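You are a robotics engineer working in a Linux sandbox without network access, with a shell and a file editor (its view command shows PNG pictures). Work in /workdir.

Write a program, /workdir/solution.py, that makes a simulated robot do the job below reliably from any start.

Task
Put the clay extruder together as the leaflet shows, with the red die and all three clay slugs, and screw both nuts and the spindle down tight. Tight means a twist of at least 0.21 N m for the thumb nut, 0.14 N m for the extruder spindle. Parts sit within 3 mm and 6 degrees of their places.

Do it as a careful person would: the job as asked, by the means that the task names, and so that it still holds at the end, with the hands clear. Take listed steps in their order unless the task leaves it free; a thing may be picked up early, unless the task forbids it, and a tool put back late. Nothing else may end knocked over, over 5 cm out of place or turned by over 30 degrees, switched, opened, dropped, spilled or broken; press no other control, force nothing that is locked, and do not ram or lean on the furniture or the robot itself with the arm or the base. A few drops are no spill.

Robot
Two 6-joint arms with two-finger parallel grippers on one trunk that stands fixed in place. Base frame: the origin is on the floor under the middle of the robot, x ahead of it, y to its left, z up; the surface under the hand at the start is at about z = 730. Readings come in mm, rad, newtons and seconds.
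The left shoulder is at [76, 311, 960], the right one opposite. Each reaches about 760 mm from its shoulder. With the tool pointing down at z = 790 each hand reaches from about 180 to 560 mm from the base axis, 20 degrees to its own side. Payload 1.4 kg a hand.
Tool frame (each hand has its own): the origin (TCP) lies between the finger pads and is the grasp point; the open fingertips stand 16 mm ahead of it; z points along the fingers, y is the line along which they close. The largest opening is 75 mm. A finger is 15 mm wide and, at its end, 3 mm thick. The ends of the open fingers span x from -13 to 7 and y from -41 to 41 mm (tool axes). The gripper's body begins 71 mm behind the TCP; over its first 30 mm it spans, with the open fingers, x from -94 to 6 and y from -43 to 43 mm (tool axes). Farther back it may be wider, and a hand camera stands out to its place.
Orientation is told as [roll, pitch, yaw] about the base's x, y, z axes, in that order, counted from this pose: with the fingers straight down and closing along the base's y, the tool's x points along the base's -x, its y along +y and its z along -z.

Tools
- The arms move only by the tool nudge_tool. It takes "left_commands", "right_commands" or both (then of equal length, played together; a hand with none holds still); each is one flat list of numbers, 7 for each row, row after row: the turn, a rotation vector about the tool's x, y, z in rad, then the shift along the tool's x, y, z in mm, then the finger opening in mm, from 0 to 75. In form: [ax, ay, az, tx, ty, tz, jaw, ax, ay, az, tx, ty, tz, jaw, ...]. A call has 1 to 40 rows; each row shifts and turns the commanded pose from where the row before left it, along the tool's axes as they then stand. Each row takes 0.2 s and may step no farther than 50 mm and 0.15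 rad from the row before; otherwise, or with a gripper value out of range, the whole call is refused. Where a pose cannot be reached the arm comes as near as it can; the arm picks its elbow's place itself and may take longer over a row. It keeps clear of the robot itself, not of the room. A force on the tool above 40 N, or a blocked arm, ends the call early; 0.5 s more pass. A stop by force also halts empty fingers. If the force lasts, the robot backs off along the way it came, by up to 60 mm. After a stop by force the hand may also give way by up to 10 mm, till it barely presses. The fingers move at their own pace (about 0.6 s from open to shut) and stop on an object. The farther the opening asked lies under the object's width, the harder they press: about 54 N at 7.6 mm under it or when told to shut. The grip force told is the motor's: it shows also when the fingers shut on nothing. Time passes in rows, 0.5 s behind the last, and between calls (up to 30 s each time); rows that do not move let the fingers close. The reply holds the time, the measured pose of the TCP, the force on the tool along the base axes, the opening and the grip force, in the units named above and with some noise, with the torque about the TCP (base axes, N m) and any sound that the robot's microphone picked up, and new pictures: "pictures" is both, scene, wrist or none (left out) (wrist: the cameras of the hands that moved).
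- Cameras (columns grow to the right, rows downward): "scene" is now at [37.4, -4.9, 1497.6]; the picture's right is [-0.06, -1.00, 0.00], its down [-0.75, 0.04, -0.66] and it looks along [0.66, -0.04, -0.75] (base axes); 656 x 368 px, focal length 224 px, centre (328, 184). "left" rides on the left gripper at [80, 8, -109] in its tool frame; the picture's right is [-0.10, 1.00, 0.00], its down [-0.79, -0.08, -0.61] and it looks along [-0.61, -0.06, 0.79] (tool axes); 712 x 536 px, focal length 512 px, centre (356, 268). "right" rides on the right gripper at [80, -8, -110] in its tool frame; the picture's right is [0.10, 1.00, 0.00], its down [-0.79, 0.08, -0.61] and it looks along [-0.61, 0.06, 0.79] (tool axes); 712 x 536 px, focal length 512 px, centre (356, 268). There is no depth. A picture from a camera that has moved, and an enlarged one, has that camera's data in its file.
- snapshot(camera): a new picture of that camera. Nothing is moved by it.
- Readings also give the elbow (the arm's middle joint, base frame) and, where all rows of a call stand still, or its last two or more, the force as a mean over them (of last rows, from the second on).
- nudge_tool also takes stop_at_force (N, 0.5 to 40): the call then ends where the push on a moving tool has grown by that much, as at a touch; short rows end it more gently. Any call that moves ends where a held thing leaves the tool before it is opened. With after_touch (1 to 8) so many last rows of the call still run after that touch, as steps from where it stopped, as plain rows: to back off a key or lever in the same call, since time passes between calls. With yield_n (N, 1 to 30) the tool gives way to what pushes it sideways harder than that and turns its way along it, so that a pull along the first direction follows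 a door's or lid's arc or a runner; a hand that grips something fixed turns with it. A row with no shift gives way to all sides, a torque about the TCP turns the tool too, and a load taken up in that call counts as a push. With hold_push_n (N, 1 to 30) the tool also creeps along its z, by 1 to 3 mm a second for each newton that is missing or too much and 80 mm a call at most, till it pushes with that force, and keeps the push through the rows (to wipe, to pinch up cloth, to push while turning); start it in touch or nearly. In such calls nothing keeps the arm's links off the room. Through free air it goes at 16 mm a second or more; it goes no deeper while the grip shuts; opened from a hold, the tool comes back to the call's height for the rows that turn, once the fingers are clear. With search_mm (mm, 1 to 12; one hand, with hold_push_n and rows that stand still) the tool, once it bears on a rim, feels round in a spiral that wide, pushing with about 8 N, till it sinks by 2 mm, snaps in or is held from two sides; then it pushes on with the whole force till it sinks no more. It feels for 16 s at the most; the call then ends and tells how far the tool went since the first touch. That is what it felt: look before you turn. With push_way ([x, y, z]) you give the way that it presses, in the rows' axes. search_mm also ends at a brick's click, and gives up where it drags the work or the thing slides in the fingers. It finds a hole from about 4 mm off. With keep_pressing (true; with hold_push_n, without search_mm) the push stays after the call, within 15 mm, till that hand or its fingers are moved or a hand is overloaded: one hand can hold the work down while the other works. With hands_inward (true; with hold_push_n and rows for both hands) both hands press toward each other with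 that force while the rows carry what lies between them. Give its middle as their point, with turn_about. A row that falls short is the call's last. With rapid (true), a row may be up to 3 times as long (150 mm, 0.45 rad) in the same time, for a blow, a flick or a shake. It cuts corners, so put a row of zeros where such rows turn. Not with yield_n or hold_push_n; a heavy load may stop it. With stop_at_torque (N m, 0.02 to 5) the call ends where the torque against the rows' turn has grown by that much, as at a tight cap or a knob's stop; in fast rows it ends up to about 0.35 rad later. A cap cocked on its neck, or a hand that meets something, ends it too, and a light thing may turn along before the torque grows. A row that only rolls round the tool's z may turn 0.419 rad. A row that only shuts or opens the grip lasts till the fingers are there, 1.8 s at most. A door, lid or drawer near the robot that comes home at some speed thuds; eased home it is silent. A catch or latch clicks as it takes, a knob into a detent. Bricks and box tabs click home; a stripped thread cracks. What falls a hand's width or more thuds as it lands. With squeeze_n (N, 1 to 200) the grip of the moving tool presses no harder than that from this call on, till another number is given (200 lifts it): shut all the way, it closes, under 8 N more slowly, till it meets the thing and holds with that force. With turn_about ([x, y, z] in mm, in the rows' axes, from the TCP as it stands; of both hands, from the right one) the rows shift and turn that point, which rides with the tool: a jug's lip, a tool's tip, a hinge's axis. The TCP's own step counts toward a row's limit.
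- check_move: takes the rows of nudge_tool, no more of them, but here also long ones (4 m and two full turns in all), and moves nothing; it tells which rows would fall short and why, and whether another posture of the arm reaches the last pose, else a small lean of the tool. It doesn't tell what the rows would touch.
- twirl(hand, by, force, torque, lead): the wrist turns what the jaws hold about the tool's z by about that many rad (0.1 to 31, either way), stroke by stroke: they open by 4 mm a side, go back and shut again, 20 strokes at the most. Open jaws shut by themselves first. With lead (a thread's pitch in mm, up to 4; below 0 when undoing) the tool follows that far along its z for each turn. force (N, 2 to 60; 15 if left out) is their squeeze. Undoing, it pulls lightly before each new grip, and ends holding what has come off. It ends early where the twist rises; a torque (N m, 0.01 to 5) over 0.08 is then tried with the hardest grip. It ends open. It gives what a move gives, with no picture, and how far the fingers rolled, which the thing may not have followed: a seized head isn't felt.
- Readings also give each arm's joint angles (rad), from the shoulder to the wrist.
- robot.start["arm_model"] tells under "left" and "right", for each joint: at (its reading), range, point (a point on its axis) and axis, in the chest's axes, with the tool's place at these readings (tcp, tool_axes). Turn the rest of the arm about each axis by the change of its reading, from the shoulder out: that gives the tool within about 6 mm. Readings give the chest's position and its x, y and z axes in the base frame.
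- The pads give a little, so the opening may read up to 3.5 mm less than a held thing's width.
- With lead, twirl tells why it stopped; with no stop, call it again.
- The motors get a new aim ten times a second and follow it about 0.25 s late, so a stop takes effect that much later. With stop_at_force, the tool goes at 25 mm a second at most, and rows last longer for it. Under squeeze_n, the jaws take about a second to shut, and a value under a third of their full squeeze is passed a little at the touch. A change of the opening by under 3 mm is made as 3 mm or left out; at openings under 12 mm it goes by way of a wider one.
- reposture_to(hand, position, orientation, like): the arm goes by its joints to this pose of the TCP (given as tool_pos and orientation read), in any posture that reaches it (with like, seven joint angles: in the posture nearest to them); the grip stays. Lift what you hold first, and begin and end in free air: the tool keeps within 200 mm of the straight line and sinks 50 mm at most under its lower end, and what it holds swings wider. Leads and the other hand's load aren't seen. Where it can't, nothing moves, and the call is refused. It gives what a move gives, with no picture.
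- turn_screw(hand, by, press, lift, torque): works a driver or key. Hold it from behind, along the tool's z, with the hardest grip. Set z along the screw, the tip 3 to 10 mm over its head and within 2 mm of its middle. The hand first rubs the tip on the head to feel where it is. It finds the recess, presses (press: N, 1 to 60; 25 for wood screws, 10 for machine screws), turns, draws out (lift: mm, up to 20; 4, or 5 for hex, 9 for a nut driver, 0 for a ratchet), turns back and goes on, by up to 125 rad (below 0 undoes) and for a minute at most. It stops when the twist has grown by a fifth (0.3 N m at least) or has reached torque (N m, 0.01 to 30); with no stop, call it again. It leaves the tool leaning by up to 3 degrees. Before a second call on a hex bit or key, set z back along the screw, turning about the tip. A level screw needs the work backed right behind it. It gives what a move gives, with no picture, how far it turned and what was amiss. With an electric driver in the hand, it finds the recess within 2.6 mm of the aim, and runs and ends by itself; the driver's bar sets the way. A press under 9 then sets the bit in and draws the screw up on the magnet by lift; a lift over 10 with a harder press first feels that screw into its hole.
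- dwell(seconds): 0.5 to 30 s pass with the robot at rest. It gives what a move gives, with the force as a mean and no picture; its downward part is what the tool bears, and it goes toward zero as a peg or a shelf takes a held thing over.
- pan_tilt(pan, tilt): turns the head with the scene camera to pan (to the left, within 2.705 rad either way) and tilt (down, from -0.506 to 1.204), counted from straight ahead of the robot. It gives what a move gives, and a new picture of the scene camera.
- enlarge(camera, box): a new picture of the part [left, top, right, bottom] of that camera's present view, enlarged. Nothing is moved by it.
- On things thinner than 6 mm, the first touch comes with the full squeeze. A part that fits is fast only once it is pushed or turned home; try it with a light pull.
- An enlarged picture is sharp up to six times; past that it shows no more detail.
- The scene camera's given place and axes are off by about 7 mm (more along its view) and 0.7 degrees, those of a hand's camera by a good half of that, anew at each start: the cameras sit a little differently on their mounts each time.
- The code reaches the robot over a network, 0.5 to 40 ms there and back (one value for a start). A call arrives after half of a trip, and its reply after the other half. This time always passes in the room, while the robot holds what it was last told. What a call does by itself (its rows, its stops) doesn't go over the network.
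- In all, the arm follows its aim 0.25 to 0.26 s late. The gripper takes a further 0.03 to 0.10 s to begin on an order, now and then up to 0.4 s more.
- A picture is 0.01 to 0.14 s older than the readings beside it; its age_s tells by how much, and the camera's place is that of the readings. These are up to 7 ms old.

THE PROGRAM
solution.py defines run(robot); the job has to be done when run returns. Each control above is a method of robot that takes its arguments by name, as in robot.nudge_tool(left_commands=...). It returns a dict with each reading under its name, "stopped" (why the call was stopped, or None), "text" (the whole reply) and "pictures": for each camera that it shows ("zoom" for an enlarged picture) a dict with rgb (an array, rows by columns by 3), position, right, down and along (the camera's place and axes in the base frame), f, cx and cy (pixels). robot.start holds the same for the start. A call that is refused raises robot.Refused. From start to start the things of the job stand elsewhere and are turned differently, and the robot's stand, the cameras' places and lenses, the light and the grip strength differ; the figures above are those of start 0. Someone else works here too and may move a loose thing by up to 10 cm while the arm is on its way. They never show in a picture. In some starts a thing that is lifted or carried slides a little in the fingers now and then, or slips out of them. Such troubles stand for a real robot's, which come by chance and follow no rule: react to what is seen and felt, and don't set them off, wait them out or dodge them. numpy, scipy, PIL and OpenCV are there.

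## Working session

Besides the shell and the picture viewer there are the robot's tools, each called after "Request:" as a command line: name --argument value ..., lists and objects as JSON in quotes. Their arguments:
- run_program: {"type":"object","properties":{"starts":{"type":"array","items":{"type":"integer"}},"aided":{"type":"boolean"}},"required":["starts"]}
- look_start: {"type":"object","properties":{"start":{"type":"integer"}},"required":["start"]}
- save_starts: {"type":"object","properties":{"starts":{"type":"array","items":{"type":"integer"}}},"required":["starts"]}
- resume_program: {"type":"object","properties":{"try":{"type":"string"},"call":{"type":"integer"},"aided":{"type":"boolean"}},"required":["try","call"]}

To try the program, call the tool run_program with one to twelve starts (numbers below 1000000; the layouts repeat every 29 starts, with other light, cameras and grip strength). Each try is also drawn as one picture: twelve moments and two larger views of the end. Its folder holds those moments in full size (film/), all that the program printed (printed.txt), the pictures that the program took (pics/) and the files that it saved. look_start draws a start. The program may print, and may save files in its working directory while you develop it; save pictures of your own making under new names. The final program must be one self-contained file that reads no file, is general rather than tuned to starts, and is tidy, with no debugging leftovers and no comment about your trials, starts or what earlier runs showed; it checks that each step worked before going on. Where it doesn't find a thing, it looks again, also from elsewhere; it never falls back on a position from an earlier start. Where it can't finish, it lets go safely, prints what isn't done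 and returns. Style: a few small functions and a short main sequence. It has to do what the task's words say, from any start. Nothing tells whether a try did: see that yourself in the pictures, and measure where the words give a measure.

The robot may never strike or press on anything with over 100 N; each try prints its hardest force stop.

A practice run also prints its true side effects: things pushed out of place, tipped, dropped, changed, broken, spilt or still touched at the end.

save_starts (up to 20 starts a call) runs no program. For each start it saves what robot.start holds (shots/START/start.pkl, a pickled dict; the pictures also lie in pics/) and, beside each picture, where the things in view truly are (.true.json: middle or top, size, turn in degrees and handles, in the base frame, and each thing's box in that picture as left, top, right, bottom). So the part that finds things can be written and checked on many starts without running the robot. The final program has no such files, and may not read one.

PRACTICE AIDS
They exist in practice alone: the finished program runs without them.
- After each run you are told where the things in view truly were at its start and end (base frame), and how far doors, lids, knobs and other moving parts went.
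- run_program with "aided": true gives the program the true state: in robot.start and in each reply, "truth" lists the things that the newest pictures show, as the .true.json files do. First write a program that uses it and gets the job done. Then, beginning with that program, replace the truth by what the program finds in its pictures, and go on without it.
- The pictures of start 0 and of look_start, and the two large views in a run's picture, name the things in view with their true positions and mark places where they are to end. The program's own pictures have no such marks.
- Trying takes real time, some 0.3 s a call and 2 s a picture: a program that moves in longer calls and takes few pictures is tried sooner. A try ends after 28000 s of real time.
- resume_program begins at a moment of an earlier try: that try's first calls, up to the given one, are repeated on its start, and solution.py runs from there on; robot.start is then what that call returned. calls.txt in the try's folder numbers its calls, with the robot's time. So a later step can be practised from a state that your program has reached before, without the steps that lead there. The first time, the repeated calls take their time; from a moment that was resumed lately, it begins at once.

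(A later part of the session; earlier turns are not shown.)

```bash
cd /workdir; cat src/job.py
```

```text
from plan import *


# ---------------------------------------------------------------- taking, carrying and putting down

def apart(A, B):
    """How far two poses are apart, in mm and in degrees."""
    step = gap(A, B)
    return np.array([norm(step[:3]), norm(step[3:]) / DEG])


def fit_load(views, held, tool, others):
    """How well the pictures show a load, and where. It may have slid or swivelled between the pads."""
    pad, axes, found = (tool @ PAD)[:3, 3], tool[:3, :3] @ rot(-34 * DEG * Y), []  # z: the hand camera's line of sight
    contacts = pad + np.outer([-1, 1], axes[:, 1]) * (GRIPS[held.kind].width / 2 - 2)
    for slide, swivel, roll in (2, 0, 0.7), (6, 0, 0.7), (4, 0, 7), (6, -20, 0.7), (6, 20, 0.7), (6, -45, 0.7), (6, 45, 0.7):
        start = held.at(motion(np.r_[0, 0, 0, swivel * DEG * axes[:, 1]], pad) @ held.pose)
        spread = spread_of([slide, 2, slide] if len(views) > 1 else [slide, 0.8, 2], [roll, 1.4 * slide, roll], axes)
        if held.kind == "spindle":
            spread = joined(spread, spread_of(0, [0, 0, 15], start.pose[:3, :3]))
        result = fit(views, [start], spread, others, pivot=pad, edges_of=functools.partial(visible_edges, bevels=BEVELS))
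        seen = start.at(result.move @ start.pose)
        doubt = 0.08 * (slide > 2) + 0.03 * max(seen.distance(contacts).max(), 0)
        found.append(((result.score - 0.3 - doubt) * result.length ** 0.5, result.score, seen.pose))
        if found[0][1] > 0.8:
            break
    return max(found, key=lambda f: f[0])[1:]


def see_load(arm, view):
    """Corrects where the load sits in the fingers. Tells whether it shows there."""
    score, seen = fit_load([view], arm.held, arm.tool, arm.world.things)
    log('  load', round(score, 2), gap(arm.load.pose, inv(arm.tool) @ seen) / [1, 1, 1, DEG, DEG, DEG])
    if score > 0.35:
        arm.load.pose = inv(arm.tool) @ seen
    return score > 0.35


def look_at(arm, part):
    """Corrects a loose part's pose by a close picture."""
    world = arm.world
    score, seen = close_fit(world, arm.view(part.points, 25), part)
    if score < (0.5 if part.kind in ("nut", "spindle") else 0.65):  # their grooves blur the outline
        world.things.remove(part)
        world.mirages.append(part)
        raise Trouble(f"the {part.kind} isn't where it was")
    part.pose = twin(part.kind, seen, part.pose)


def inspect(world, part):
    """Sends a hand to where its camera has a good view of a loose part."""
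    choices = [(arm, q) for arm in world.arms for q in viewpoints(arm, part.middle, 170, 280, 30, 500, steepest=-0.6)[:20]]
    if choices:
        arm, q = max(choices, key=lambda c: visible_edges(c[0].sight(c[1]), [part], world.all_but(part))[2].sum())
        arm.other.park()
        arm.set_jaw(OPEN)
        arm.travel(q, margin=30)
        look_at(arm, part)
        log('  inspected', versus(world, part))


def approach(arm, part, way):
    """Brings the open hand before a part and looks again. Tells whether all is as planned."""
    world, planned, opening = arm.world, part.at(part.pose), GRIPS[part.kind].width + 14
    arm.other.park()
    arm.set_jaw(opening)
    arm.travel(arm.joints(backed(part.pose @ way.grip, way.back)))
    if way.back > LOOK_FROM:
        arm.glide(backed(part.pose @ way.grip, LOOK_FROM), 10)
    look_at(arm, part)
    before = world.things
    update(world, known=[part])
    moved = set(world.things) - set(before)
    log('  seen', versus(world, part), 'shift', part.middle - planned.middle, apart(part.pose, planned.pose), 'moved', [t.kind for t in moved])
    if moved and not ways_out(arm, (planned.pose @ way.grip)[None], opening, LOOK_FROM, [part])[0][0]:
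        return False
    return norm(part.middle - planned.middle) < 10 and apart(part.pose, planned.pose)[1] < 8


def pinched(T):
    """A part's pose in the tool's axes, once the pads have squared and centred it."""
    T = motion(np.r_[0, 0, 0, rotvec(swing(T[:3, 2], T[:3, 2] * [1, 0, 1]))], PAD[:3, 3]) @ T
    return shifted(T, -T[1, 3] * Y)


def grasp(arm, part, way):
    """Shuts the fingers on a part that they stand before, and lifts it."""
    grip, tool = GRIPS[part.kind], part.pose @ way.grip
    arm.glide(backed(tool, 12))
    arm.glide(tool, 4)
    arm.settle(tool)
    log('  miss', gap(arm.tool, tool)[:3])
    arm.set_jaw(0, squeeze_n=grip.squeeze)
    if not -7 < arm.opening - grip.width < 3:
        raise Trouble(f"the fingers didn't close on the {part.kind}")
    arm.world.things.remove(part)
    arm.load = Thing(part.kind, pinched(inv(arm.tool) @ part.pose), resting=False)
    arm.glide(shifted(arm.tool, 30 * Z), 6)
    if not see_load(arm, arm.view(arm.held.points, 15)):
        raise Trouble(f"the {part.kind} isn't in the fingers as it should be")
    log('  held', versus(arm.world, arm.held))


def tool_for(arm, place, like):
    """The tool pose near the given one that holds the load at a place."""
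    return twin(arm.load.kind, place, like @ arm.load.pose) @ inv(arm.load.pose)


def way_to(arm, place, hover):
    """The best way to put the load at a place, as it sits in the fingers now."""
    grips = turn(Z, spins(arm.load.kind)) @ inv(arm.load.pose)
    return best_ways(arm, arm.load.kind, shifted(place, 2 * Z), grips[None], arm.opening + 5, 30, [arm.other], hover - 2)[0]


def carry(arm, place, hover):
    """Carries the load to above a place, and watches for it sliding. Gives the way to put it there."""
    for _ in range(3):
        way, before = way_to(arm, place, hover), arm.load.pose
        if not way.merit:
            raise Trouble(f"the {arm.load.kind} can't be put there with this grip")
        arm.travel(arm.joints(shifted(place @ way.grip, (hover + way.rise) * Z)))
        see_load(arm, arm.view(arm.held.points, 15))
        if (apart(before, arm.load.pose) < [5, 4]).all():
            break
    return way._replace(grip=inv(place) @ tool_for(arm, place, place @ way.grip))


def let_go(arm, back):
    """Opens the fingers and backs off. Gives the part that they held."""
    part, here = Thing(arm.load.kind, arm.held.pose), arm.tool
    arm.load = None
    arm.world.things.append(part)
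    arm.set_jaw(arm.opening + 6)
    arm.glide(backed(here, back), 6)
    return part


def put_down(arm, rest):
    """Lays the load on the board."""
    way = carry(arm, rest, 15)
    arm.glide(shifted(rest @ way.grip, 15 * Z), 8)
    arm.glide(shifted(rest @ way.grip, -Z), 3)
    let_go(arm, way.back)


def fetch(world, kind, goal, hover):
    """Takes a part with a grip that lets it be put at the goal, if need be by way of another place. Gives the arm."""
    inspected = []
    for _ in range(8):
        parts = [t for t in world.things if t.kind == kind and t.resting]
        parts = list(filter(perched, parts)) or parts
        if not parts:
            raise Trouble(f"the {kind} isn't to be found")
        choice, rest = choose([take for part in parts for take in takes(world, part)], goal, hover), None
        if choice.merit < 0.45 and (unsure := [part for part in parts if part not in inspected]):
            inspect(world, unsure[0])
            inspected.append(unsure[0])
            continue
        if choice.merit < 0.45:
            merit, *relay = max((choose_relay(world, part, goal, hover) for part in parts), key=lambda f: f[0])
            log('  relay', choice.merit, merit)
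            choice, rest = relay if merit > choice.merit + 0.15 else (choice, None)
        if not choice.arm:
            raise Trouble(f"no hand can take the {kind}")
        log('FETCH', versus(world, choice.part), choice.arm.name, round(choice.merit, 2), choice.way.back, 'pitch', round(np.arctan2(-choice.way.grip[2, 0], -choice.way.grip[2, 2]) / DEG), 'roll', round(choice.way.grip[2, 1] / DEG), rest is not None and rest[:3, 3])
        inspected.append(choice.part)
        if approach(choice.arm, choice.part, choice.way):
            grasp(choice.arm, choice.part, choice.way)
            if rest is None:
                return choice.arm
            put_down(choice.arm, rest)
            survey(world, [kind], looks=3)
    raise Trouble(f"the {kind} can't be got hold of")


def lay_down(arm):
    """Puts the load on the board; upright, unless it sits too badly in the fingers."""
    arm.other.park()
    for lean, height in itertools.product((0, 25, 90), (0, 8)):
        rests = shifted(free_rests(arm.world, arm.load.kind, lean=lean)[:25], height * Z)
        merits = [min(way_to(arm, rest, 15).merit, 1) for rest in rests]
        if any(merits):
            return put_down(arm, rests[np.argmax(merits)])
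    raise Trouble(f"the {arm.load.kind} can't be laid down")


def withdraw(arm):
    """Gets a hand out from among the things, and its load onto the board."""
    def merit(path):
        gaps = arm.clearance(path, load=arm.load, enough=20)
        return gaps.min() + 0.3 * gaps[-1] + 100 * min(joint_room(path).min(), 0)

    if not arm.load and not arm.jaw:
        arm.set_jaw(arm.opening + 8)
    if arm.clearance(arm.q[None], load=arm.load, enough=20)[0] < 15:
        ways = [Z, -arm.tool[:3, 2], *(way for way in unit(arm.world.rng.normal(size=(80, 3))) if way[2] > 0)]
        paths = [arm.joints(shifted(arm.tool, np.outer(range(4, 41, 4), way))) for way in ways]
        arm.drive(paths[np.argmax([merit(path) + 3 * way[2] for path, way in zip(paths, ways)])], stop_at_force=30)
    if arm.load:
        lay_down(arm)


# ---------------------------------------------------------------- mounting a part on the stand

JOINT_PLAY = np.array([0.3, 0.3, 0.4, 1.3, 1.1, 1.1]) * DEG  # how far the joints may stand from their corrected readings
PUSH = 9.0  # N at which a part counts as caught


def near_points(things, place, radius):
    points = np.concatenate([t.points for t in things])
    return points[norm(points - place) < radius]


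def telling(sight, things, others, direction, place, radius):
    """How well the edges that a camera sees near a place show a shift in this direction."""
    points, tangents, weights = visible_edges(sight, things, others)
    across = unit(np.cross(tangents, points - sight.eye)) @ direction
    return (weights * across ** 2 * (norm(points - place) < radius)).sum()


def watch(arm, part, seat, depth):
    """Sends a free hand to where its camera best sees a part shift against its seat in the direction depth."""
    world, foot = arm.world, part.pose[:3, 3]
    group = [t for t in mounted(world) if t is not part]
    loose = standing(world.all_but(part, *group))
    if arm.jaw < OPEN:
        arm.park()
        arm.set_jaw(OPEN)
    choices = np.r_[[arm.q], viewpoints(arm, (foot + seat) / 2, 200, 380, 35)]
    lines = arm.camera_at(choices)[:, :3, 3] - foot
    promise = 2 * norm(np.cross(unit(lines), depth)) - norm(lines) / 1000 - norm((choices - arm.q) * TRAVEL) / 3000

    def worth(i):
        sight = arm.sight(choices[i])
        seen = min(telling(sight, [part], group + loose, depth, foot, 60), telling(sight, group, loose + [part], depth, seat, 70))
        return promise[i] + np.log(min(seen, 60) + 0.1) + 0.3 * (i == 0)

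    chosen = max([0, *np.argsort(-promise)[:120:3]], key=worth)
    log('  watch', len(choices), chosen, round(promise[chosen], 2), round(np.exp(worth(chosen) - promise[chosen])), lines[chosen])
    if chosen:
        arm.travel(choices[chosen], margin=30)


def anchor(world, view, part, place):
    """Corrects a hand camera's pose by the stand, leaving a part aside. Tells whether enough of the stand shows."""
    group = [t for t in mounted(world) if t is not part]
    sways = gap(pose(place), view.pose @ inv(view.owner.camera_at(view.stance + np.diag(JOINT_PLAY))) @ pose(place))
    spread = joined(sways.T, spread_of(1.5, 0.3))
    found = fit([view], group, spread, [part, *world.all_but(part, *group)], pivot=place)
    doubt = np.linalg.eigvalsh(inv(found.firmness + inv(spread @ spread.T))[:3, :3]) ** 0.5
    log('  anchor', view.owner.name, round(found.score, 2), gap(pose(place), found.move @ pose(place)) / [1, 1, 1, DEG, DEG, DEG], doubt)
    if found.score < 0.45 or doubt[1] > 0.5:
        return False
    view.move(inv(found.move))
    return True


def match_depth(views, part, others):
    """Moves the first camera along its line of sight, till it sees the part where the second one does."""
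    ray = unit(part.middle - views[0].eye)
    fits = [fit([view], [part], spread_of([0.7, 0.7, depth], 1, swing(Z, ray)), others) for view, depth in zip(views, (2, 5))]
    if min(found.score for found in fits) > 0.55:
        first, second = (apply(found.move, part.middle) @ ray for found in fits)
        views[0].move(pose(ray * (second - first)))


def second_view(arm, first, part, seat):
    """Two pictures of a part at its seat from different sides, both tied to the stand; the first one is on offer."""
    world = arm.world
    views = [first] if anchor(world, first, part, seat) else []
    for _ in range(4):
        watch(arm.other, part, seat, unit(seat - (views or [first])[-1].eye))
        view = arm.other.view(np.r_[part.points, near_points(mounted(world), seat, 70)])
        if anchor(world, view, part, seat):
            views.append(view)
        if len(views) == 2:
            return views
    raise Trouble("the stand isn't where it was")


def sight_load(arm, seat):
    """Where the load truly is against the stand."""
    world = arm.world
    view = arm.view(np.r_[arm.held.points, near_points(mounted(world), seat[:3, 3], 70)])
    see_load(arm, view)
    views = second_view(arm, view, arm.held, seat[:3, 3])
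    return fuse(arm, view, views, seat)


def fuse(arm, view, views, seat):
    world = arm.world
    match_depth(views, arm.load.at(view.pose @ inv(arm.mount) @ arm.load.pose), world.things)
    tool = view.pose @ inv(arm.mount)
    score, seen = fit_load(views, arm.load.at(tool @ arm.load.pose), tool, world.things)
    log('  load2', round(score, 2), gap(arm.load.pose, inv(tool) @ seen) / [1, 1, 1, DEG, DEG, DEG], 'OFF', offset(arm.load.kind, seat, seen), true_off(world, arm.load.kind, seat))
    if score < 0.4:
        raise Trouble(f"the {arm.load.kind} isn't in the fingers as it should be")
    if (apart(arm.load.pose, inv(tool) @ seen) > ([3, 4] if view in views else [12, 8])).any():
        arm.load.pose = inv(tool) @ seen
    return seen


def sight_part(arm, part):
    """How well a part on the stand shows at its pose, and where it truly is."""
    world, seat = arm.world, part.pose[:3, 3]
    views = second_view(arm, arm.view(np.r_[part.points, near_points(mounted(world), seat, 70)]), part, seat)
    match_depth(views, part, world.all_but(part))
    found = fit(views, [part], spread_of(1.5, [2, 2, 20 if part.kind == "spindle" else 1]), world.all_but(part))
    log('  part', round(found.score, 2), 'OFF', offset(part.kind, part.pose, found.move @ part.pose), true_off(world, part.kind, part.pose))
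    return found.score, found.move @ part.pose


def offset(kind, seat, seen):
    """How far a part is beside its seat and over it (mm), and how far it is turned from it (degrees)."""
    step = gap(twin(kind, seat, seen), seen)
    return np.array([norm(step[:2]), step[2], norm(step[3:]) / DEG])


def line_up(arm, seat, hover):
    """Gets the load right over its seat. Gives the tool pose at which it will sit there."""
    for _ in range(3):
        seen = sight_load(arm, seat)
        tool = twin(arm.load.kind, seat, seen) @ inv(seen) @ arm.tool
        if (offset(arm.load.kind, seat, seen)[::2] < [3, 2]).all():
            break
        if not ways_out(arm, shifted(tool, 2 * Z)[None], arm.opening + 5, 30, [arm.other])[0][0]:
            raise Trouble(f"the {arm.load.kind} has slid too far in the fingers")
        arm.glide(shifted(tool, hover * Z), 4)
    return tool


def aim_at(arm, tool, height, pace, **stops):
    """Aims the hand at a height over the tool pose, and leaves it free to follow the seat's walls."""
    arm.glide(shifted(arm.aimed, (height - gap(tool, arm.aimed)[2]) * Z), pace, touching=True, **stops)


def lower(arm, tool, step, feeling):
    """Lowers the load into its seat. Where it is caught on the rim, it stops, or feels round for the way in."""
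    def height():
        log('  lower', gap(tool, arm.tool) / [1, 1, 1, DEG, DEG, DEG], arm.reading("wrist_force"))
        return gap(tool, arm.tool)[2]

    for _ in range(4):
        if not arm.glide(shifted(tool, (step.depth + 2) * Z), 2, stop_at_force=PUSH):
            return
        height()
        if norm(gap(tool, arm.tool)[:2]) < 0.7:
            break
    arm.glide(shifted(tool, (step.depth - 6) * Z), 1.5, stop_at_force=PUSH)
    if height() > step.depth - 1.5 and feeling:
        arm.play(np.zeros((2, 6)), hold_push_n=5, search_mm=3, push_way=(-arm.told[2, :3]).tolist())
        arm.aim = arm.told
    if height() < step.depth - 1.5 and step.depth > 6:
        aim_at(arm, tool, 0 if step.fall else -3, 2, stop_at_force=PUSH)
    aim_at(arm, tool, max(height() - 1.5, gap(tool, arm.aimed)[2]), 12)


def insert(arm, seat, step):
    """Puts the hovering load into its seat."""
    for attempt in range(5):
        tool = line_up(arm, seat, step.hover)
        lower(arm, tool, step, feeling=attempt > 0 and not step.fall)
        if (offset(step.kind, seat, sight_load(arm, seat)) < [2, min(step.depth - 1.2, 3), 3.5]).all():
            return
        aim_at(arm, tool, step.hover, 3)
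    raise Trouble(f"the {step.kind} doesn't go into its place")


def mount(world, step):
    """Takes a part and puts it in its place on the stand."""
    def seat():
        return world.one("stand").pose @ pose((step.x, 0, step.z))

    survey(world, [step.kind], looks=0 if any(t.kind == step.kind and t.resting for t in world.things) else 8)
    arm = fetch(world, step.kind, seat(), step.hover)
    checkpoint(world, 'taken')
    planned = seat()
    way = carry(arm, planned, step.hover)
    update(world)
    if (apart(planned, seat()) > [4, 3]).any():
        raise Trouble("the stand has been moved")
    arm.glide(shifted(seat() @ way.grip, step.hover * Z), 8)
    insert(arm, seat(), step)
    part = let_go(arm, way.back)
    part.pose, part.resting = twin(step.kind, seat(), part.pose), False
    score, seen = sight_part(arm, part)
    if step.fall and score < 0.65:
        part.pose = shifted(part.pose, -step.fall * Z)
    elif step.fall or score < 0.4 or (offset(step.kind, seat(), seen) > [2, 1.8, 4]).any():
        part.resting = True
        part.pose = close_fit(world, arm.view(part.points, 25), part)[1]
        raise Trouble(f"the {step.kind} doesn't sit in its place")
```

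```bash
cd /workdir; cat src/main.py src/screw.py src/plan.py
```

```text
from screw import *


# ---------------------------------------------------------------- the job

class Step(collections.namedtuple("Step", "name kind x z depth fall")):
    """A part is let go with its foot at x and z in the stand's axes, depth under the rim of its seat; a slug then falls."""

    @property
    def hover(self):
        return self.depth + 7


STEPS = [
    Step("red die", "die", 0, 53, 4, 0),
    Step("barrel", "barrel", 0, 57, 10, 0),
    Step("first slug", "slug", 0, 133, 8, 66),
    Step("second slug", "slug", 0, 133, 8, 44),
    Step("third slug", "slug", 0, 133, 8, 22),
    Step("piston", "piston", 0, 133, 8, 0),
    Step("yoke", "yoke", 0, 160, 24, 0),
    Step("first nut", "nut", POST_X, 181.5, 2.5, 0),
    Step("second nut", "nut", -POST_X, 181.5, 2.5, 0),
    Step("spindle", "spindle", 0, 169, 11, 0),
]


def do_step(world, step):
    """Mounts the step's part, unless it is on the stand already, and screws it down if it has a thread."""
    if len(mounted(world)) <= STEPS.index(step) + 1:
        mount(world, step)
        checkpoint(world, 'mounted')
    else:
        survey(world)
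    if step.kind in THREADS:
        screw_down(world, mounted(world)[-1], step)


def persist(world, action, *arguments, tries=8):
    """Does something; when it goes wrong, clears the hands and starts over."""
    for attempt in range(tries):
        try:
            for arm in world.arms if attempt else ():
                withdraw(arm)
            return action(world, *arguments)
        except (Trouble, world.robot.Refused) as trouble:
            last = trouble
            log('TROUBLE', trouble); print(world.robot.n, str(trouble)[:100])
    raise Trouble(str(last))


def clear_hands(world):
    for arm in world.arms:
        arm.park()


def run(robot, world=None, first=0):
    todo = STEPS[first:]
    try:
        if not world:
            world = World(robot)
            persist(world, prepare)
        while todo:
            checkpoint(world, todo[0].name)
            persist(world, do_step, todo[0])
            todo.pop(0)
    except Trouble as trouble:
        print(f"Not done: {', '.join(step.name for step in todo)} ({trouble}).")
    try:
        persist(world, clear_hands)
    except Trouble as trouble:
        print(f"The hands aren't clear ({trouble}).")
    world.head.view(mounted(world)[0].points); print(report(world))
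from job import *


# ---------------------------------------------------------------- screwing a part down

Thread = collections.namedtuple("Thread", "lead length torque")  # mm a turn, mm from first bite to tight, N m to stop at
THREADS = {"nut": Thread(1.25, 7.5, 0.4), "spindle": Thread(2.0, 12.5, 0.3)}
STROKE_GAP = 13  # how much wider than the knob the fingers open between strokes


class Arc:
    """The hand's way round a knob, with the arm's errors along it."""

    def __init__(self, arm, part, pitch, yaws, entry):
        self.arm, self.part, self.pitch, self.yaws, self.entry = arm, part, pitch, yaws, entry
        self.errors = np.zeros((3, 6))

    def errors_at(self):
        """The error at each heading, from those at the two ends and the middle."""
        return np.column_stack([np.interp(np.linspace(0, 2, len(self.yaws)), range(3), column) for column in self.errors.T])

    def tools(self, index=slice(None), drop=0.0):
        place = shifted(self.part.pose, -drop * Z)
        return (motion(self.errors_at(), place[:3, 3]) @ place @ grip_poses(self.part.kind, self.pitch, self.yaws))[index]

    @property
    def here(self):
        return np.argmin(norm(gap(self.tools(), self.arm.tool)[:, 3:]))

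    def sweep(self, end, drop=0.0, stride=2, **options):
        index = np.linspace(self.here, end, abs(end - self.here) // stride + 2).round().astype(int)[1:]
        return self.arm.drive(self.arm.joints(self.tools(index, drop)), touching=True, **options)

    def error_here(self):
        """Looks at the arm's error at this posture, and at how far down the part has come."""
        world, part = self.arm.world, self.part
        view = self.arm.view(np.r_[part.points, near_points(mounted(world), part.pose[:3, 3], 90)])
        if not anchor(world, view, part, part.middle):
            view.move(inv(motion(self.errors_at()[self.here], part.pose[:3, 3])))
        found = fit([view], [part], spread_of([0.7, 0.7, 1.5], [1, 1, 20 * (part.kind == "spindle")]), world.all_but(part))
        log('  knob', round(found.score, 2), gap(part.pose, found.move @ part.pose) / [1, 1, 1, DEG, DEG, DEG], round(part.pose[2, 3] - world.one('stand').pose[2, 3], 1), true_off(world, part.kind, part.pose))
        if found.score > 0.5:
            part.pose = shifted(part.pose, 0.5 * (apply(found.move, part.middle) - part.middle)[2] * Z)
        return gap(part.pose, self.arm.camera_at(self.arm.q) @ inv(view.pose) @ part.pose)


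def free_headings(arm, part, tools, end, room):
    """The longest run of the tool poses round a part that stay within reach and clear till it is down at its end."""
    opening, free = GRIPS[part.kind].width + STROKE_GAP, np.ones(len(tools), bool)
    for drop in np.zeros(3), end[:3, 3] - part.pose[:3, 3]:
        low = shifted(tools, drop)
        q = arm.joints(low)
        free &= joint_room(q) > room
        free[free] = arm.clearance(q[free], opening, ignore=[part, arm.other], enough=10) > 2
        free[free] = clearance([(PALM, low[free]), (CAMERA, low[free])], arm.world.things, free.sum(), 12) > 10
    return max(np.split(np.flatnonzero(free), np.flatnonzero(np.diff(np.flatnonzero(free)) > 1) + 1), key=len)


def longest_arc(world, part, end):
    """The arm, pitch and range of headings (clockwise) that give the longest stroke. A stretched arm counts for less."""
    best = 0, None
    for (room, worth), arm, pitch in itertools.product(((0.22, 1), (0.1, 0.5)), world.arms, np.arange(20, 81, 10) * DEG):
        yaws = heading(part.middle - shoulder(arm.side)) - heading(part.pose[:3, 0]) + np.arange(128, -129, -4) * DEG
        tools = part.pose @ grip_poses(part.kind, pitch, yaws)
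        run = free_headings(arm, part, tools, end, room)
        length = worth * (len(run) - pitch * 3)
        if length > max(best[0], 4):
            merit, back = ways_out(arm, tools[run], GRIPS[part.kind].width + STROKE_GAP, 30, [arm.other])
            if merit.any():
                best = length, Arc(arm, part, pitch, yaws[run], (merit.argmax(), back[merit.argmax()]))
    if not best[1]:
        raise Trouble(f"no hand can turn the {part.kind}")
    return best[1]


def screw_down(world, part, step):
    """Turns a part that sits on its thread, stroke by stroke, until it is tight."""
    thread = THREADS[part.kind]
    end = world.one("stand").pose @ pose((step.x, 0, step.z - thread.length))
    arc = longest_arc(world, part, end)
    arm, last, opening, (entry, back) = arc.arm, len(arc.yaws) - 1, GRIPS[part.kind].width + STROKE_GAP, arc.entry
    log('ARC', arm.name, arc.pitch / DEG, last * 4, arc.entry)
    arm.other.park()
    arm.set_jaw(opening)
    arm.travel(arm.joints(backed(arc.tools(entry), back)))
    arc.errors[:] = arc.error_here()
    arm.glide(arc.tools(entry), 6)
    for station in (2, 1):
        arc.sweep(station * last // 2)
        arc.errors[station] = arc.error_here()
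    stops = 0
    for stroke in range(int(1.5 * thread.length / thread.lead * 90 / last) + 6):
        arc.sweep(0)
        change = arc.error_here() - arc.errors[0]
        arc.errors += change * (0.5 if stroke else np.eye(3, 1))
        log('  errors', arc.errors[:, :3].ravel())
        arm.glide(arc.tools(0))
        arm.set_jaw(0, squeeze_n=200 if stops else 22)
        if arm.opening < GRIPS[part.kind].width - 10:
            world.things.remove(part)
            raise Trouble(f"the {part.kind} isn't on its thread")
        whole = arc.sweep(last, drop=1.5, stride=1 if stops else 2, stop_at_torque=thread.torque if stops else 0.2)
        turned = arc.yaws[0] - arc.yaws[arc.here]
        arm.set_jaw(opening)
        part.pose = shifted(part.pose, -thread.lead * turned / (2 * np.pi) * Z)
        log('  STROKE', stroke, whole, turned / DEG)
        stops = 0 if whole else stops + 1
        if stops > 2 and turned < 15 * DEG:
            break
    arc.sweep(entry)
    arm.glide(backed(arm.tool, back), 6)
    score, seen = sight_part(arm, part)
    if score > 0.4:
        part.pose = shifted(part.pose, (seen - part.pose)[2, 3] * Z)
    if stops < 3 or offset(part.kind, end, part.pose)[1] > 1.8:
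        raise Trouble(f"the {part.kind} doesn't come tight")
    part.pose = twin(part.kind, end, part.pose)
from survey import *


# ---------------------------------------------------------------- choosing grips

Grip = collections.namedtuple("Grip", "width lowest squeeze")  # lowest: the fingertips' height over the part's foot
GRIPS = {"die": Grip(46, 5.5, 30), "barrel": Grip(55, 58, 40), "slug": Grip(38, 10, 6), "piston": Grip(22, 11, 30),
         "yoke": Grip(30, 2.5, 40), "nut": Grip(29, 4, 30), "spindle": Grip(45, 84, 200)}
PAD = pose((0, 0, 9))  # the middle of the fingertips' pads
PITCHES = np.r_[-90:-40:10, -40:-20:5, -20:40:10, 40:60:5, 60:101:10] * DEG
BACKS = ((0, 4), (12, 7), (30, 10), (55, 12), (85, 12), (120, 12))  # mm back from a grip, and the gap wanted there
SKEWS = [(0, 0), (-14, 0), (14, 0), (0, 4), (-14, 4), (14, 4), (-22, 4), (22, 4)]  # degrees of roll, mm higher
LOOK_FROM = 55  # mm back from a grip
Way = collections.namedtuple("Way", "merit grip back rise")  # how far the open hand must go back, and the loaded one up
Choice = collections.namedtuple("Choice", "merit arm part way grips")  # grips: those that the way to take a part allows later


def grip_poses(kind, pitch, yaw, shallower=0.0):
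    """Tool poses in a part's axes: the fingers close across its axis, and lean against it by the pitch."""
    height = GRIPS[kind].lowest + shallower + 6.5 * (abs(np.cos(pitch)) + abs(np.sin(pitch)))
    return turn(Z, yaw, np.multiply.outer(height, Z)) @ turn(Y, -pitch) @ pose(axes=DOWN) @ inv(PAD)


def spins(kind):
    """The turns about its axis that a part doesn't mind."""
    return np.arange(0, 360, 180 if kind == "yoke" else 10) * DEG


def grip_table(kind, makeshift):
    """The grips of a part; those of one row differ only by a spin. Makeshift ones will only do to move it about."""
    rows = [(pitch, 0.0, shallower) for shallower in (0, 2.5) for pitch in PITCHES]
    if makeshift and kind == "yoke":
        rows += [(pitch, yaw * DEG, 13.0) for pitch in PITCHES[::2] for yaw in range(15, 180, 15)]  # by the bush
    pitch, yaw, shallower = np.array(rows).T[..., None]
    return grip_poses(kind, pitch, yaw + spins(kind), shallower)


def rolled(grips, angle):
    """The grips, tipped so that the pads don't meet the part squarely; it comes square as they shut."""
    pads = (grips @ PAD)[..., :3, 3]
    return turn(np.cross(grips[..., :3, 1], Z), angle, pads) @ pose(-pads) @ grips


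def backed(tool, distance):
    return tool @ pose((0, 0, -distance))


def ways_out(arm, tools, opening, least, ignore=(), upward=False):
    """For each tool pose: how easily (0 to 1) the hand backs or rises out of it, and how far it must go to be clear."""
    so_far, best, back, live = np.ones(len(tools)), np.full(len(tools), 0.2), np.zeros(len(tools)), np.arange(len(tools))
    for distance, wanted in BACKS:
        q = arm.joints(shifted(tools[live], distance * Z) if upward else backed(tools[live], distance))
        so_far[live] = np.minimum(so_far[live], joint_room(q) / 0.2)
        live, q = live[so_far[live] > best[live]], q[so_far[live] > best[live]]
        if not len(live):
            break
        gaps = arm.clearance(q, opening, ignore=ignore, enough=18.0)
        so_far[live] = np.minimum(so_far[live], gaps / wanted)
        if distance >= least:
            merit = so_far[live] * (gaps / 18) ** 2
            back[live[merit > best[live]]] = distance
            best[live] = np.maximum(best[live], merit)
        live = live[so_far[live] > best[live]]
    return best * (back > 0), back


def best_ways(arm, kind, place, grips, opening, least, ignore=(), hover=0.0):
    """For each row of grips, the best one for a part at this place."""
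    tools = (place @ grips).reshape(-1, 4, 4)
    merit, back = ways_out(arm, tools, opening, least, ignore)
    good, rise = np.flatnonzero(merit), np.zeros(len(tools))
    if hover:
        above, rise[good] = ways_out(arm, shifted(tools[good], hover * Z), GRIPS[kind].width, least, ignore, upward=True)
        merit[good] = np.minimum(merit[good], above)
    q = arm.joints(tools)
    merit += (merit > 0) * (0.1 * np.minimum(joint_room(q), 0.8) - 0.03 * abs(q[:, 5]))
    merit, back, rise = (values.reshape(grips.shape[:2]) for values in (merit, back, rise))
    return [Way(merit[row, i], grips[row, i], back[row, i], rise[row, i]) for row, i in enumerate(merit.argmax(1))]


def takes(world, part, makeshift=False):
    """The ways in which the arms can take a part, with a good view of it. A leaning part may be taken askew, or higher."""
    grips, found = grip_table(part.kind, makeshift), []
    leaning = part.kind in ROUND and tilt(part.pose) > 12 * DEG
    for arm, (roll, higher) in itertools.product(world.arms, SKEWS if leaning else SKEWS[:1]):
        skewed = shifted(rolled(grips, roll * DEG), higher * part.pose[2, :3])
        ways = best_ways(arm, part.kind, part.pose, skewed, GRIPS[part.kind].width + 14, LOOK_FROM, [arm.other])
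        for row in np.flatnonzero([way.merit for way in ways]):
            sight = Sight(arm.lens, arm.camera_at(arm.joints(backed(part.pose @ ways[row].grip, LOOK_FROM))), [])
            shown = visible_edges(sight, [part], world.all_but(part))[2].sum() / visible_edges(sight, [part], [])[2].sum()
            merit = ways[row].merit * min(shown / 0.7, 1) * (0.9 if row >= len(PITCHES) else 1)
            found.append(Choice(merit * (1 - abs(roll) / 60 - higher / 30), arm, part, ways[row], grips[row]))
    return found


def choose(choices, goal, hover):
    """The best way to take a part, so that it can be put at the goal with the same grip."""
    found = [Choice(0.0, None, None, None, None)]
    for (arm, part), group in itertools.groupby(choices, key=lambda choice: (choice.arm, choice.part)):
        group = list(group)
        puts = best_ways(arm, part.kind, goal, np.array([c.grips for c in group]), GRIPS[part.kind].width + 4, 30, [part, arm.other], hover)
        found += [c._replace(merit=0.7 * min(c.merit, put.merit) + 0.15 * (c.merit + put.merit)) for c, put in zip(group, puts) if put.merit]
    return max(found, key=lambda choice: choice.merit)


def free_rests(world, kind, ignore=(), lean=0, count=1000):
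    """Poses, drawn at random, at which a part would lie on the board well clear of other things."""
    rng, board, shape = world.rng, world.one("board"), SHAPES[kind]
    axes = turn(Z, rng.uniform(0, 2 * np.pi, count)) @ turn(X, (lean + 78 * (kind == "spindle")) * DEG)
    spots = apply(board.pose, rng.uniform([-300, -90, PLATE], [300, 90, PLATE], (count, 3)))
    rests = pose(spots) @ axes @ pose(-shape.middle)
    points = apply(rests, shape.points[::5])
    rests[:, 2, 3] += spots[:, 2] - points[..., 2].min(1)
    on_board = (abs(apply(inv(board.pose), points.reshape(-1, 3))[:, :2]).reshape(count, -1, 2) < [320, 100]).all((1, 2))
    gaps = clearance([(shape, rests)], standing(world.all_but(*ignore)), count)
    order = np.argsort(norm(spots[:, :2] - [400, 0]) / 8 - gaps + rng.normal(0, 10, count))
    return rests[order[(on_board & (gaps > 20))[order]]]


def choose_relay(world, part, goal, hover):
    """A place to put a part down, from which it is easier to take to the goal, and the choice that gets it there."""
    home, choices, found = part.pose, takes(world, part, makeshift=True), (0.0, None, None)
    for rest in free_rests(world, part.kind, [part])[:40]:
        first = choose(choices, rest, 15)
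        if first.merit > found[0] + 0.05:
            part.pose = rest
            merit = min(first.merit, choose(takes(world, part), goal, hover).merit + 0.1)
            part.pose = home
            found = max(found, (merit, first, rest), key=lambda f: f[0])
        if found[0] > 0.8:
            break
    return found
```

```bash
cd /workdir; cat src/geom.py src/kin.py
```

```text
import collections
import functools
import itertools

import cv2
import numpy as np
from scipy.spatial import ConvexHull
from scipy.spatial.transform import Rotation

X, Y, Z = np.eye(3)
DEG = np.pi / 180


class Trouble(Exception):
    """A step did not work."""


# ---------------------------------------------------------------- poses (4 x 4 matrices; mm, rad)

def norm(v):
    return np.linalg.norm(v, axis=-1)


def unit(v):
    return v / np.maximum(norm(v), 1e-9)[..., None]


def rot(vector):
    return Rotation.from_rotvec(np.reshape(vector, (-1, 3))).as_matrix().reshape(np.shape(vector) + (3,))


def rotvec(matrix):
    return Rotation.from_matrix(np.reshape(matrix, (-1, 3, 3))).as_rotvec().reshape(np.shape(matrix)[:-1])


def pose(place=(0, 0, 0), axes=np.eye(3)):
    """One pose, or a stack of them from stacks of places and axes."""
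    T = np.zeros(np.broadcast_shapes(np.shape(place)[:-1], np.shape(axes)[:-2]) + (4, 4))
    T[..., :3, :3], T[..., :3, 3], T[..., 3, 3] = axes, place, 1
    return T


def inv(T):
    return np.linalg.inv(T)


def apply(T, points):
    if T.ndim == 2:
        return np.asarray(points) @ T[:3, :3].T + T[:3, 3]
    return points @ T[..., :3, :3].swapaxes(-1, -2) + T[..., None, :3, 3]


def shifted(T, by):
    return pose(by) @ T


def motion(step, pivot=np.zeros(3)):
    """The motion that turns by step[3:] about the pivot and shifts by step[:3]."""
    R = rot(step[..., 3:])
    return pose(pivot + step[..., :3] - R @ pivot, R)


def gap(A, B):
    """The shift and the turn that take pose A to pose B."""
    return np.concatenate([B[..., :3, 3] - A[..., :3, 3], rotvec(B[..., :3, :3] @ A[..., :3, :3].swapaxes(-1, -2))], -1)


def steps_to(A, B, shift, angle):
    """Poses on the straight way from A to B, at most this shift and this angle apart."""
    whole = gap(A, B)
    count = int(max(norm(whole[:3]) / shift, norm(whole[3:]) / angle)) + 1
    return motion(np.outer(np.arange(1, count + 1) / count, whole), A[:3, 3]) @ A


def swing(a, b):
    """The shortest turn that takes direction a to direction b."""
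    return rot(unit(np.cross(a, b)) * np.arccos(np.clip(unit(a) @ unit(b), -1, 1)))


def turn(axis, angle, place=(0, 0, 0)):
    return pose(place, rot(np.multiply.outer(angle, axis)))


def tilt(T):
    return np.arccos(np.clip(T[2, 2], -1, 1))


def heading(v):
    return np.arctan2(v[..., 1], v[..., 0])


# ---------------------------------------------------------------- shapes

class Solid:
    """An upright box (size is a pair) or cylinder (size is its diameter), with bevels, bores or six flutes."""

    def __init__(self, size, low, high, x=0.0, bevel=(0, 0), bore=0.0, mouth=0.0, bores_at=(0.0,), flutes=0.0):
        self.half, self.low, self.high, self.x, self.flutes = np.array(size) / 2, low, high, x, flutes
        self.bevel, self.bore, self.mouth, self.bores_at = bevel, bore / 2, mouth, bores_at if bore else ()

    def distance(self, p):
        x, y = p[..., 0] - self.x, p[..., 1]
        side = np.maximum(abs(x) - self.half[0], abs(y) - self.half[1]) if self.half.ndim else np.hypot(x, y) - self.half
        if self.flutes:
            side = side + self.flutes * np.sin(3 * np.arctan2(y, x)) ** 2
        below, above = self.low - p[..., 2], p[..., 2] - self.high
        d = np.maximum(np.maximum(side, below), above)
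        d = np.maximum(d, (side + np.maximum(below + self.bevel[0], above + self.bevel[1])) * 0.7071)
        for at in self.bores_at:
            inside = self.bore - np.hypot(x - at, y)
            d = np.maximum(d, np.maximum(inside, (inside + self.mouth + above) * 0.7071))
        return d

    def ring(self, half, at, inset, z):
        if np.ndim(half):
            corners = (half - inset) * [[1, 1], [-1, 1], [-1, -1], [1, -1]]
        else:
            a = np.linspace(0, 2 * np.pi, 48 if half > 9 else 24, endpoint=False)[:, None]
            corners = (half - inset - self.flutes * np.sin(3 * a) ** 2) * np.c_[np.cos(a), np.sin(a)]
        return np.insert(corners + [self.x + at, 0], 2, z, axis=1)

    def edges(self):
        """For each edge: its two ends and the normals of the two faces that meet there."""
        under, over = self.bevel
        walls = [(self.half, 0, 1, [(under, self.low), (0, self.low + under), (0, self.high - over), (over, self.high)])]
        walls += [(self.bore, at, -1, [(-self.mouth, self.high), (0, self.high - self.mouth), (0, self.low)]) for at in self.bores_at]
        rows = []
        for half, at, way, profile in walls:
            rings = np.array([self.ring(half, at, inset, z) for inset, z in dict.fromkeys(profile)])
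            after = np.roll(rings, -1, axis=1)
            faces = unit(np.cross(after[:-1] - rings[:-1], rings[1:] - rings[:-1]))
            lid = np.broadcast_to(way * Z, rings[:1].shape)
            rows.append(np.stack([rings, after, np.r_[-lid, faces], np.r_[faces, lid]], 2))
            if way > 0:
                rows.append(np.stack([rings[:-1], rings[1:], np.roll(faces, 1, axis=1), faces], 2))
        return np.concatenate([r.reshape(-1, 4, 3) for r in rows])


class Hull:
    """The convex solid round some corner points."""

    def __init__(self, corners):
        self.hull = ConvexHull(corners)
        self.planes = np.unique(self.hull.equations.round(5), axis=0)

    def distance(self, p):
        return (p @ self.planes[:, :3].T + self.planes[:, 3]).max(-1)

    def edges(self):
        h = self.hull
        return np.array([[*h.points[np.delete(h.simplices[i], k)], h.equations[i, :3], h.equations[j, :3]]
                         for i, around in enumerate(h.neighbors) for k, j in enumerate(around)
                         if i < j and h.equations[i, :3] @ h.equations[j, :3] < 0.9999])


class Shape:
    """Solids joined into one body, with sample points along its edges."""

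    def __init__(self, *solids, spacing=3.0, shaded=0.0):
        """Edges lower than shaded drown in the shadow of a body that stands on something."""
        self.solids, self.shaded = solids, shaded
        edges = np.concatenate([s.edges() for s in solids])
        length = norm(edges[:, 1] - edges[:, 0])
        count = np.maximum(np.round(length / spacing).astype(int), 1)
        along = np.concatenate([(np.arange(n) + 0.5) / n for n in count])[:, None]
        a, b, face1, face2 = np.repeat(edges, count, axis=0).transpose(1, 0, 2)
        points = a + along * (b - a)
        bare = np.minimum(self.distance(points + 0.4 * face1 - 0.1 * face2),
                          self.distance(points + 0.4 * face2 - 0.1 * face1)) > 0
        self.points, self.tangents, self.face1, self.face2, self.lengths = (
            v[bare] for v in (points, unit(b - a), face1, face2, np.repeat(length / count, count)))
        self.bend = np.arccos(np.clip((self.face1 * self.face2).sum(1), -1, 1))
        self.middle = (points.min(0) + points.max(0)) / 2
        self.radius = norm(points - self.middle).max()
        self.spacing = spacing

    def balls(self):
        """Centres and radii of balls that fill the body out to its edges."""
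        step = 2 * self.spacing
        rim = self.points[np.unique(np.round(self.points / step), axis=0, return_index=True)[1]]
        grid = np.stack(np.meshgrid(*map(np.arange, self.points.min(0), self.points.max(0), [step / 2] * 3)), -1).reshape(-1, 3)
        depth = -self.distance(grid)
        inner, free = [], depth > 0
        while free.any():
            inner.append(np.argmax(depth * free))
            free &= norm(grid - grid[inner[-1]]) > max(0.8 * depth[inner[-1]], step)
        return np.r_[rim, grid[inner]], np.r_[np.zeros(len(rim)), depth[inner]]

    def distance(self, p):
        return np.min([s.distance(p) for s in self.solids], axis=0)

    def hides(self, points, eye, depth=0.15):
        """Which points lie behind this body, less a skin of that depth, as seen from the eye (all in its own axes)."""
        ray = unit(eye - points)
        nearest = ((self.middle - points) * ray).sum(1)
        miss = norm(points + nearest[:, None] * ray - self.middle)
        radius = self.radius - depth
        t, end = np.maximum(nearest - radius, 0), np.minimum(nearest + radius, norm(eye - points) - 20)
        hidden = np.zeros(len(points), bool)
        live = np.flatnonzero((miss < radius) & (t < end))
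        while len(live):
            d = self.distance(points[live] + t[live, None] * ray[live])
            hidden[live] = d < -depth
            t[live] += np.maximum(d, 1.0)
            live = live[~hidden[live] & (t[live] < end[live])]
        return hidden


class Thing:
    """A shape at a pose."""

    def __init__(self, kind, T, shape=None, resting=True):
        self.kind, self.pose, self.shape, self.resting = kind, T, shape or SHAPES[kind], resting

    def at(self, T):
        return Thing(self.kind, T, self.shape, self.resting)

    def in_the_air(self):
        return Thing(self.kind, self.pose, self.shape, False)

    @property
    def middle(self):
        return apply(self.pose, self.shape.middle)

    @property
    def points(self):
        return apply(self.pose, self.shape.points)

    def distance(self, points):
        return self.shape.distance(apply(inv(self.pose), points))

    def hides(self, points, eye, depth=0.15):
        back = inv(self.pose)
        return self.shape.hides(apply(back, points), apply(back, eye), depth)


# ---------------------------------------------------------------- the parts and the robot's hand

TABLE_Z = 730.0
PLATE = 12.0  # the thickness of the board and of the stand's foot
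POST_X = 56.0


def stand_half(side):
    x = side * POST_X
    return [Solid((27, 31), 12, 55.7, x), Solid((16, 25.8), 45.7, 55.7, side * 38), Solid(15, 55.7, 160, x),
            Solid(7.8, 160, 182, x), Solid(6.7, 182, 184, x, bevel=(0, 0.7))]


SHAPES = {
    "board": Shape(Solid((660, 220), 0, PLATE), spacing=8, shaded=1),
    "table": Shape(Solid((900, 1600), -30, 0), spacing=200),
    "clutter": Shape(Solid((700, 1200), 0, 200), spacing=200),
    "wall": Shape(Solid((2000, 200), 0, 1500), spacing=1000),
    "leaflet": Shape(Hull([(x, y, z) for x, z in ((0, 0), (186, 265), (193, 0)) for y in (-211, 211)]),
                     Hull([(0.7 * z + x, y, z) for x in (-1, 1) for y in (-155, -51) for z in (9, 63)]), spacing=12),
    "holder": Shape(Solid(44, 0, 34, bore=13.5, mouth=1.5), shaded=1),
    "stand": Shape(Solid((155.6, 103.4), 0, PLATE), Solid(70, 45, 53, bore=33.8), Solid(70, 53, 57, bore=47, mouth=1),
                   *stand_half(-1), *stand_half(1), shaded=3),
    "die": Shape(Solid(46, 0, 14, bevel=(1.2, 1.2)), shaded=2),
    "barrel": Shape(Solid(55, 0, 10, bore=47), Solid(55, 10, 84, bore=40, mouth=1.9), shaded=2),
    "slug": Shape(Solid(38, 0, 22, bevel=(1.1, 1.1)), shaded=2),
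    "piston": Shape(Solid(39, 0, 10, bevel=(1.4, 1)), Solid(22, 10, 23, bevel=(0, 1)), shaded=1.5),
    "yoke": Shape(Solid((144, 29.8), 0.2, 13.9, bore=9.3, bores_at=(-POST_X, POST_X)),
                  Solid(26, 13.9, 20, bore=13.2, mouth=1.2), shaded=1),
    "nut": Shape(Solid(18.6, 0, 4.7, bore=7.6), Solid(30, 4.7, 18.7, bevel=(0.9, 1.8)), shaded=4),
    "spindle": Shape(Solid(9.6, 0, 17.3, bevel=(1, 0)), Solid(10.9, 17.3, 85.5), Solid(45.7, 85.5, 101, bevel=(0.7, 3), flutes=2.75)),
}
SHAPES["green die"] = SHAPES["yellow die"] = SHAPES["die"]

FINGER_SECTIONS = [(15.5, -6.5, 3), (-12.6, -28.5, 7.4), (-36, -52, 17), (-45, -68, 21), (-51, -88, 24), (-60, -88, 24)]  # z, far x, thickness


def finger(side):
    return Shape(*(Hull([(x, side * y, z) for z, far, thick in pair for x in (far, 7.2) for y in (0, thick)])
                   for pair in zip(FINGER_SECTIONS, FINGER_SECTIONS[1:])), spacing=5)


FINGERS = {side: finger(side) for side in (-1, 1)}
PALM = Shape(Solid((101, 86), -88, -62, -43.5), Solid((24, 30), -108, -88, -82), Solid(60, -170, -88, -44), spacing=6)
CAMERA = Shape(Hull(apply(turn(Y, -38 * DEG, (86, 0, -117)), list(itertools.product((-10, 10), (-19, 19), (-10, 10))))),
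               Solid((90, 26), -122, -112, 30), spacing=4)
from geom import *


# ---------------------------------------------------------------- the arm's kinematics

DOWN = np.diag([-1.0, 1.0, -1.0])
JOINT_LOW = np.array([-2.583, -1.536, 0.30, -1.536, 0.035, -2.059])
JOINT_HIGH = np.array([3.019, 2.059, 3.054, 1.536, 3.107, 2.059])
WRIST_TO_TOOL = pose((-44, 0, -166.3), DOWN)
UPPER_ARM = Shape(Solid((76, 76), -70, 305), spacing=10)
FOREARM = Shape(Hull([(x, y, z + rise) for x, rise in ((-40, 0), (60, 55), (280, 60)) for y in (-40, 40) for z in (-38, 38)]), spacing=10)
WRIST = Shape(Solid((70, 70), -110, 30), Solid((60, 64), -106, -42, 55), spacing=8)
TRUNK = Thing("robot", np.eye(4), Shape(Solid((330, 840), 600, 1000), spacing=100))


def shoulder(side):
    return np.array([60.0, 300.0 * side, 960.0])


def links(side, q):
    """The poses of upper arm, forearm, wrist and tool at these joint angles."""
    q = np.moveaxis(q, -1, 0)
    upper = turn(Z, q[0], shoulder(side)) @ turn(Y, q[1], (20, 0, 0))
    fore = upper @ turn(Y, q[2] - np.pi / 2, (0, 0, 264))
    wrist = fore @ turn(Y, q[3] - np.pi / 2, (245, 0, 60))
    return upper, fore, wrist, wrist @ turn(X, np.pi / 2 - q[4], (0, 0, -74)) @ turn(Z, -q[5]) @ WRIST_TO_TOOL


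def joints_for(side, tool):
    """The joint angles for a tool pose; out of reach, the elbow's angle falls below its limit."""
    hand = tool @ inv(WRIST_TO_TOOL)
    x, y, z = np.moveaxis(hand[..., :3, 3] - shoulder(side), -1, 0)
    swivel = np.arctan2(y, x)
    M = turn(Z, -swivel) @ hand
    pitch = np.arctan2(M[..., 0, 2], M[..., 2, 2])
    out, up = np.hypot(x, y) - 20 + 74 * np.sin(pitch), z + 74 * np.cos(pitch)
    span, upper, fore = np.hypot(out, up), 264, np.hypot(245, 60)
    lift = np.arctan2(out, up) - np.arccos(np.clip((upper ** 2 + span ** 2 - fore ** 2) / (2 * upper * span), -1, 1))
    elbow = np.arctan2(60, 245) + np.arccos(np.clip((span ** 2 - upper ** 2 - fore ** 2) / (2 * upper * fore), -1, 1))
    return np.stack([swivel, lift, elbow, pitch + np.pi - lift - elbow, np.arccos(np.clip(-M[..., 1, 2], -1, 1)),
                     -np.arctan2(M[..., 1, 0], M[..., 1, 1])], -1)


def joint_room(q):
    """How far the joints are from their limits (rad); the elbow needs more, as the arm goes weak when stretched."""
    return np.minimum((q - JOINT_LOW) * [1, 1, 0.4, 1, 1, 1], JOINT_HIGH - q).min(-1)


def hand_parts(tool, opening):
    """The shapes of a hand, with their poses."""
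    return [(FINGERS[side], tool @ pose((0, side * opening / 2, 0))) for side in (-1, 1)] + [(PALM, tool), (CAMERA, tool)]
```

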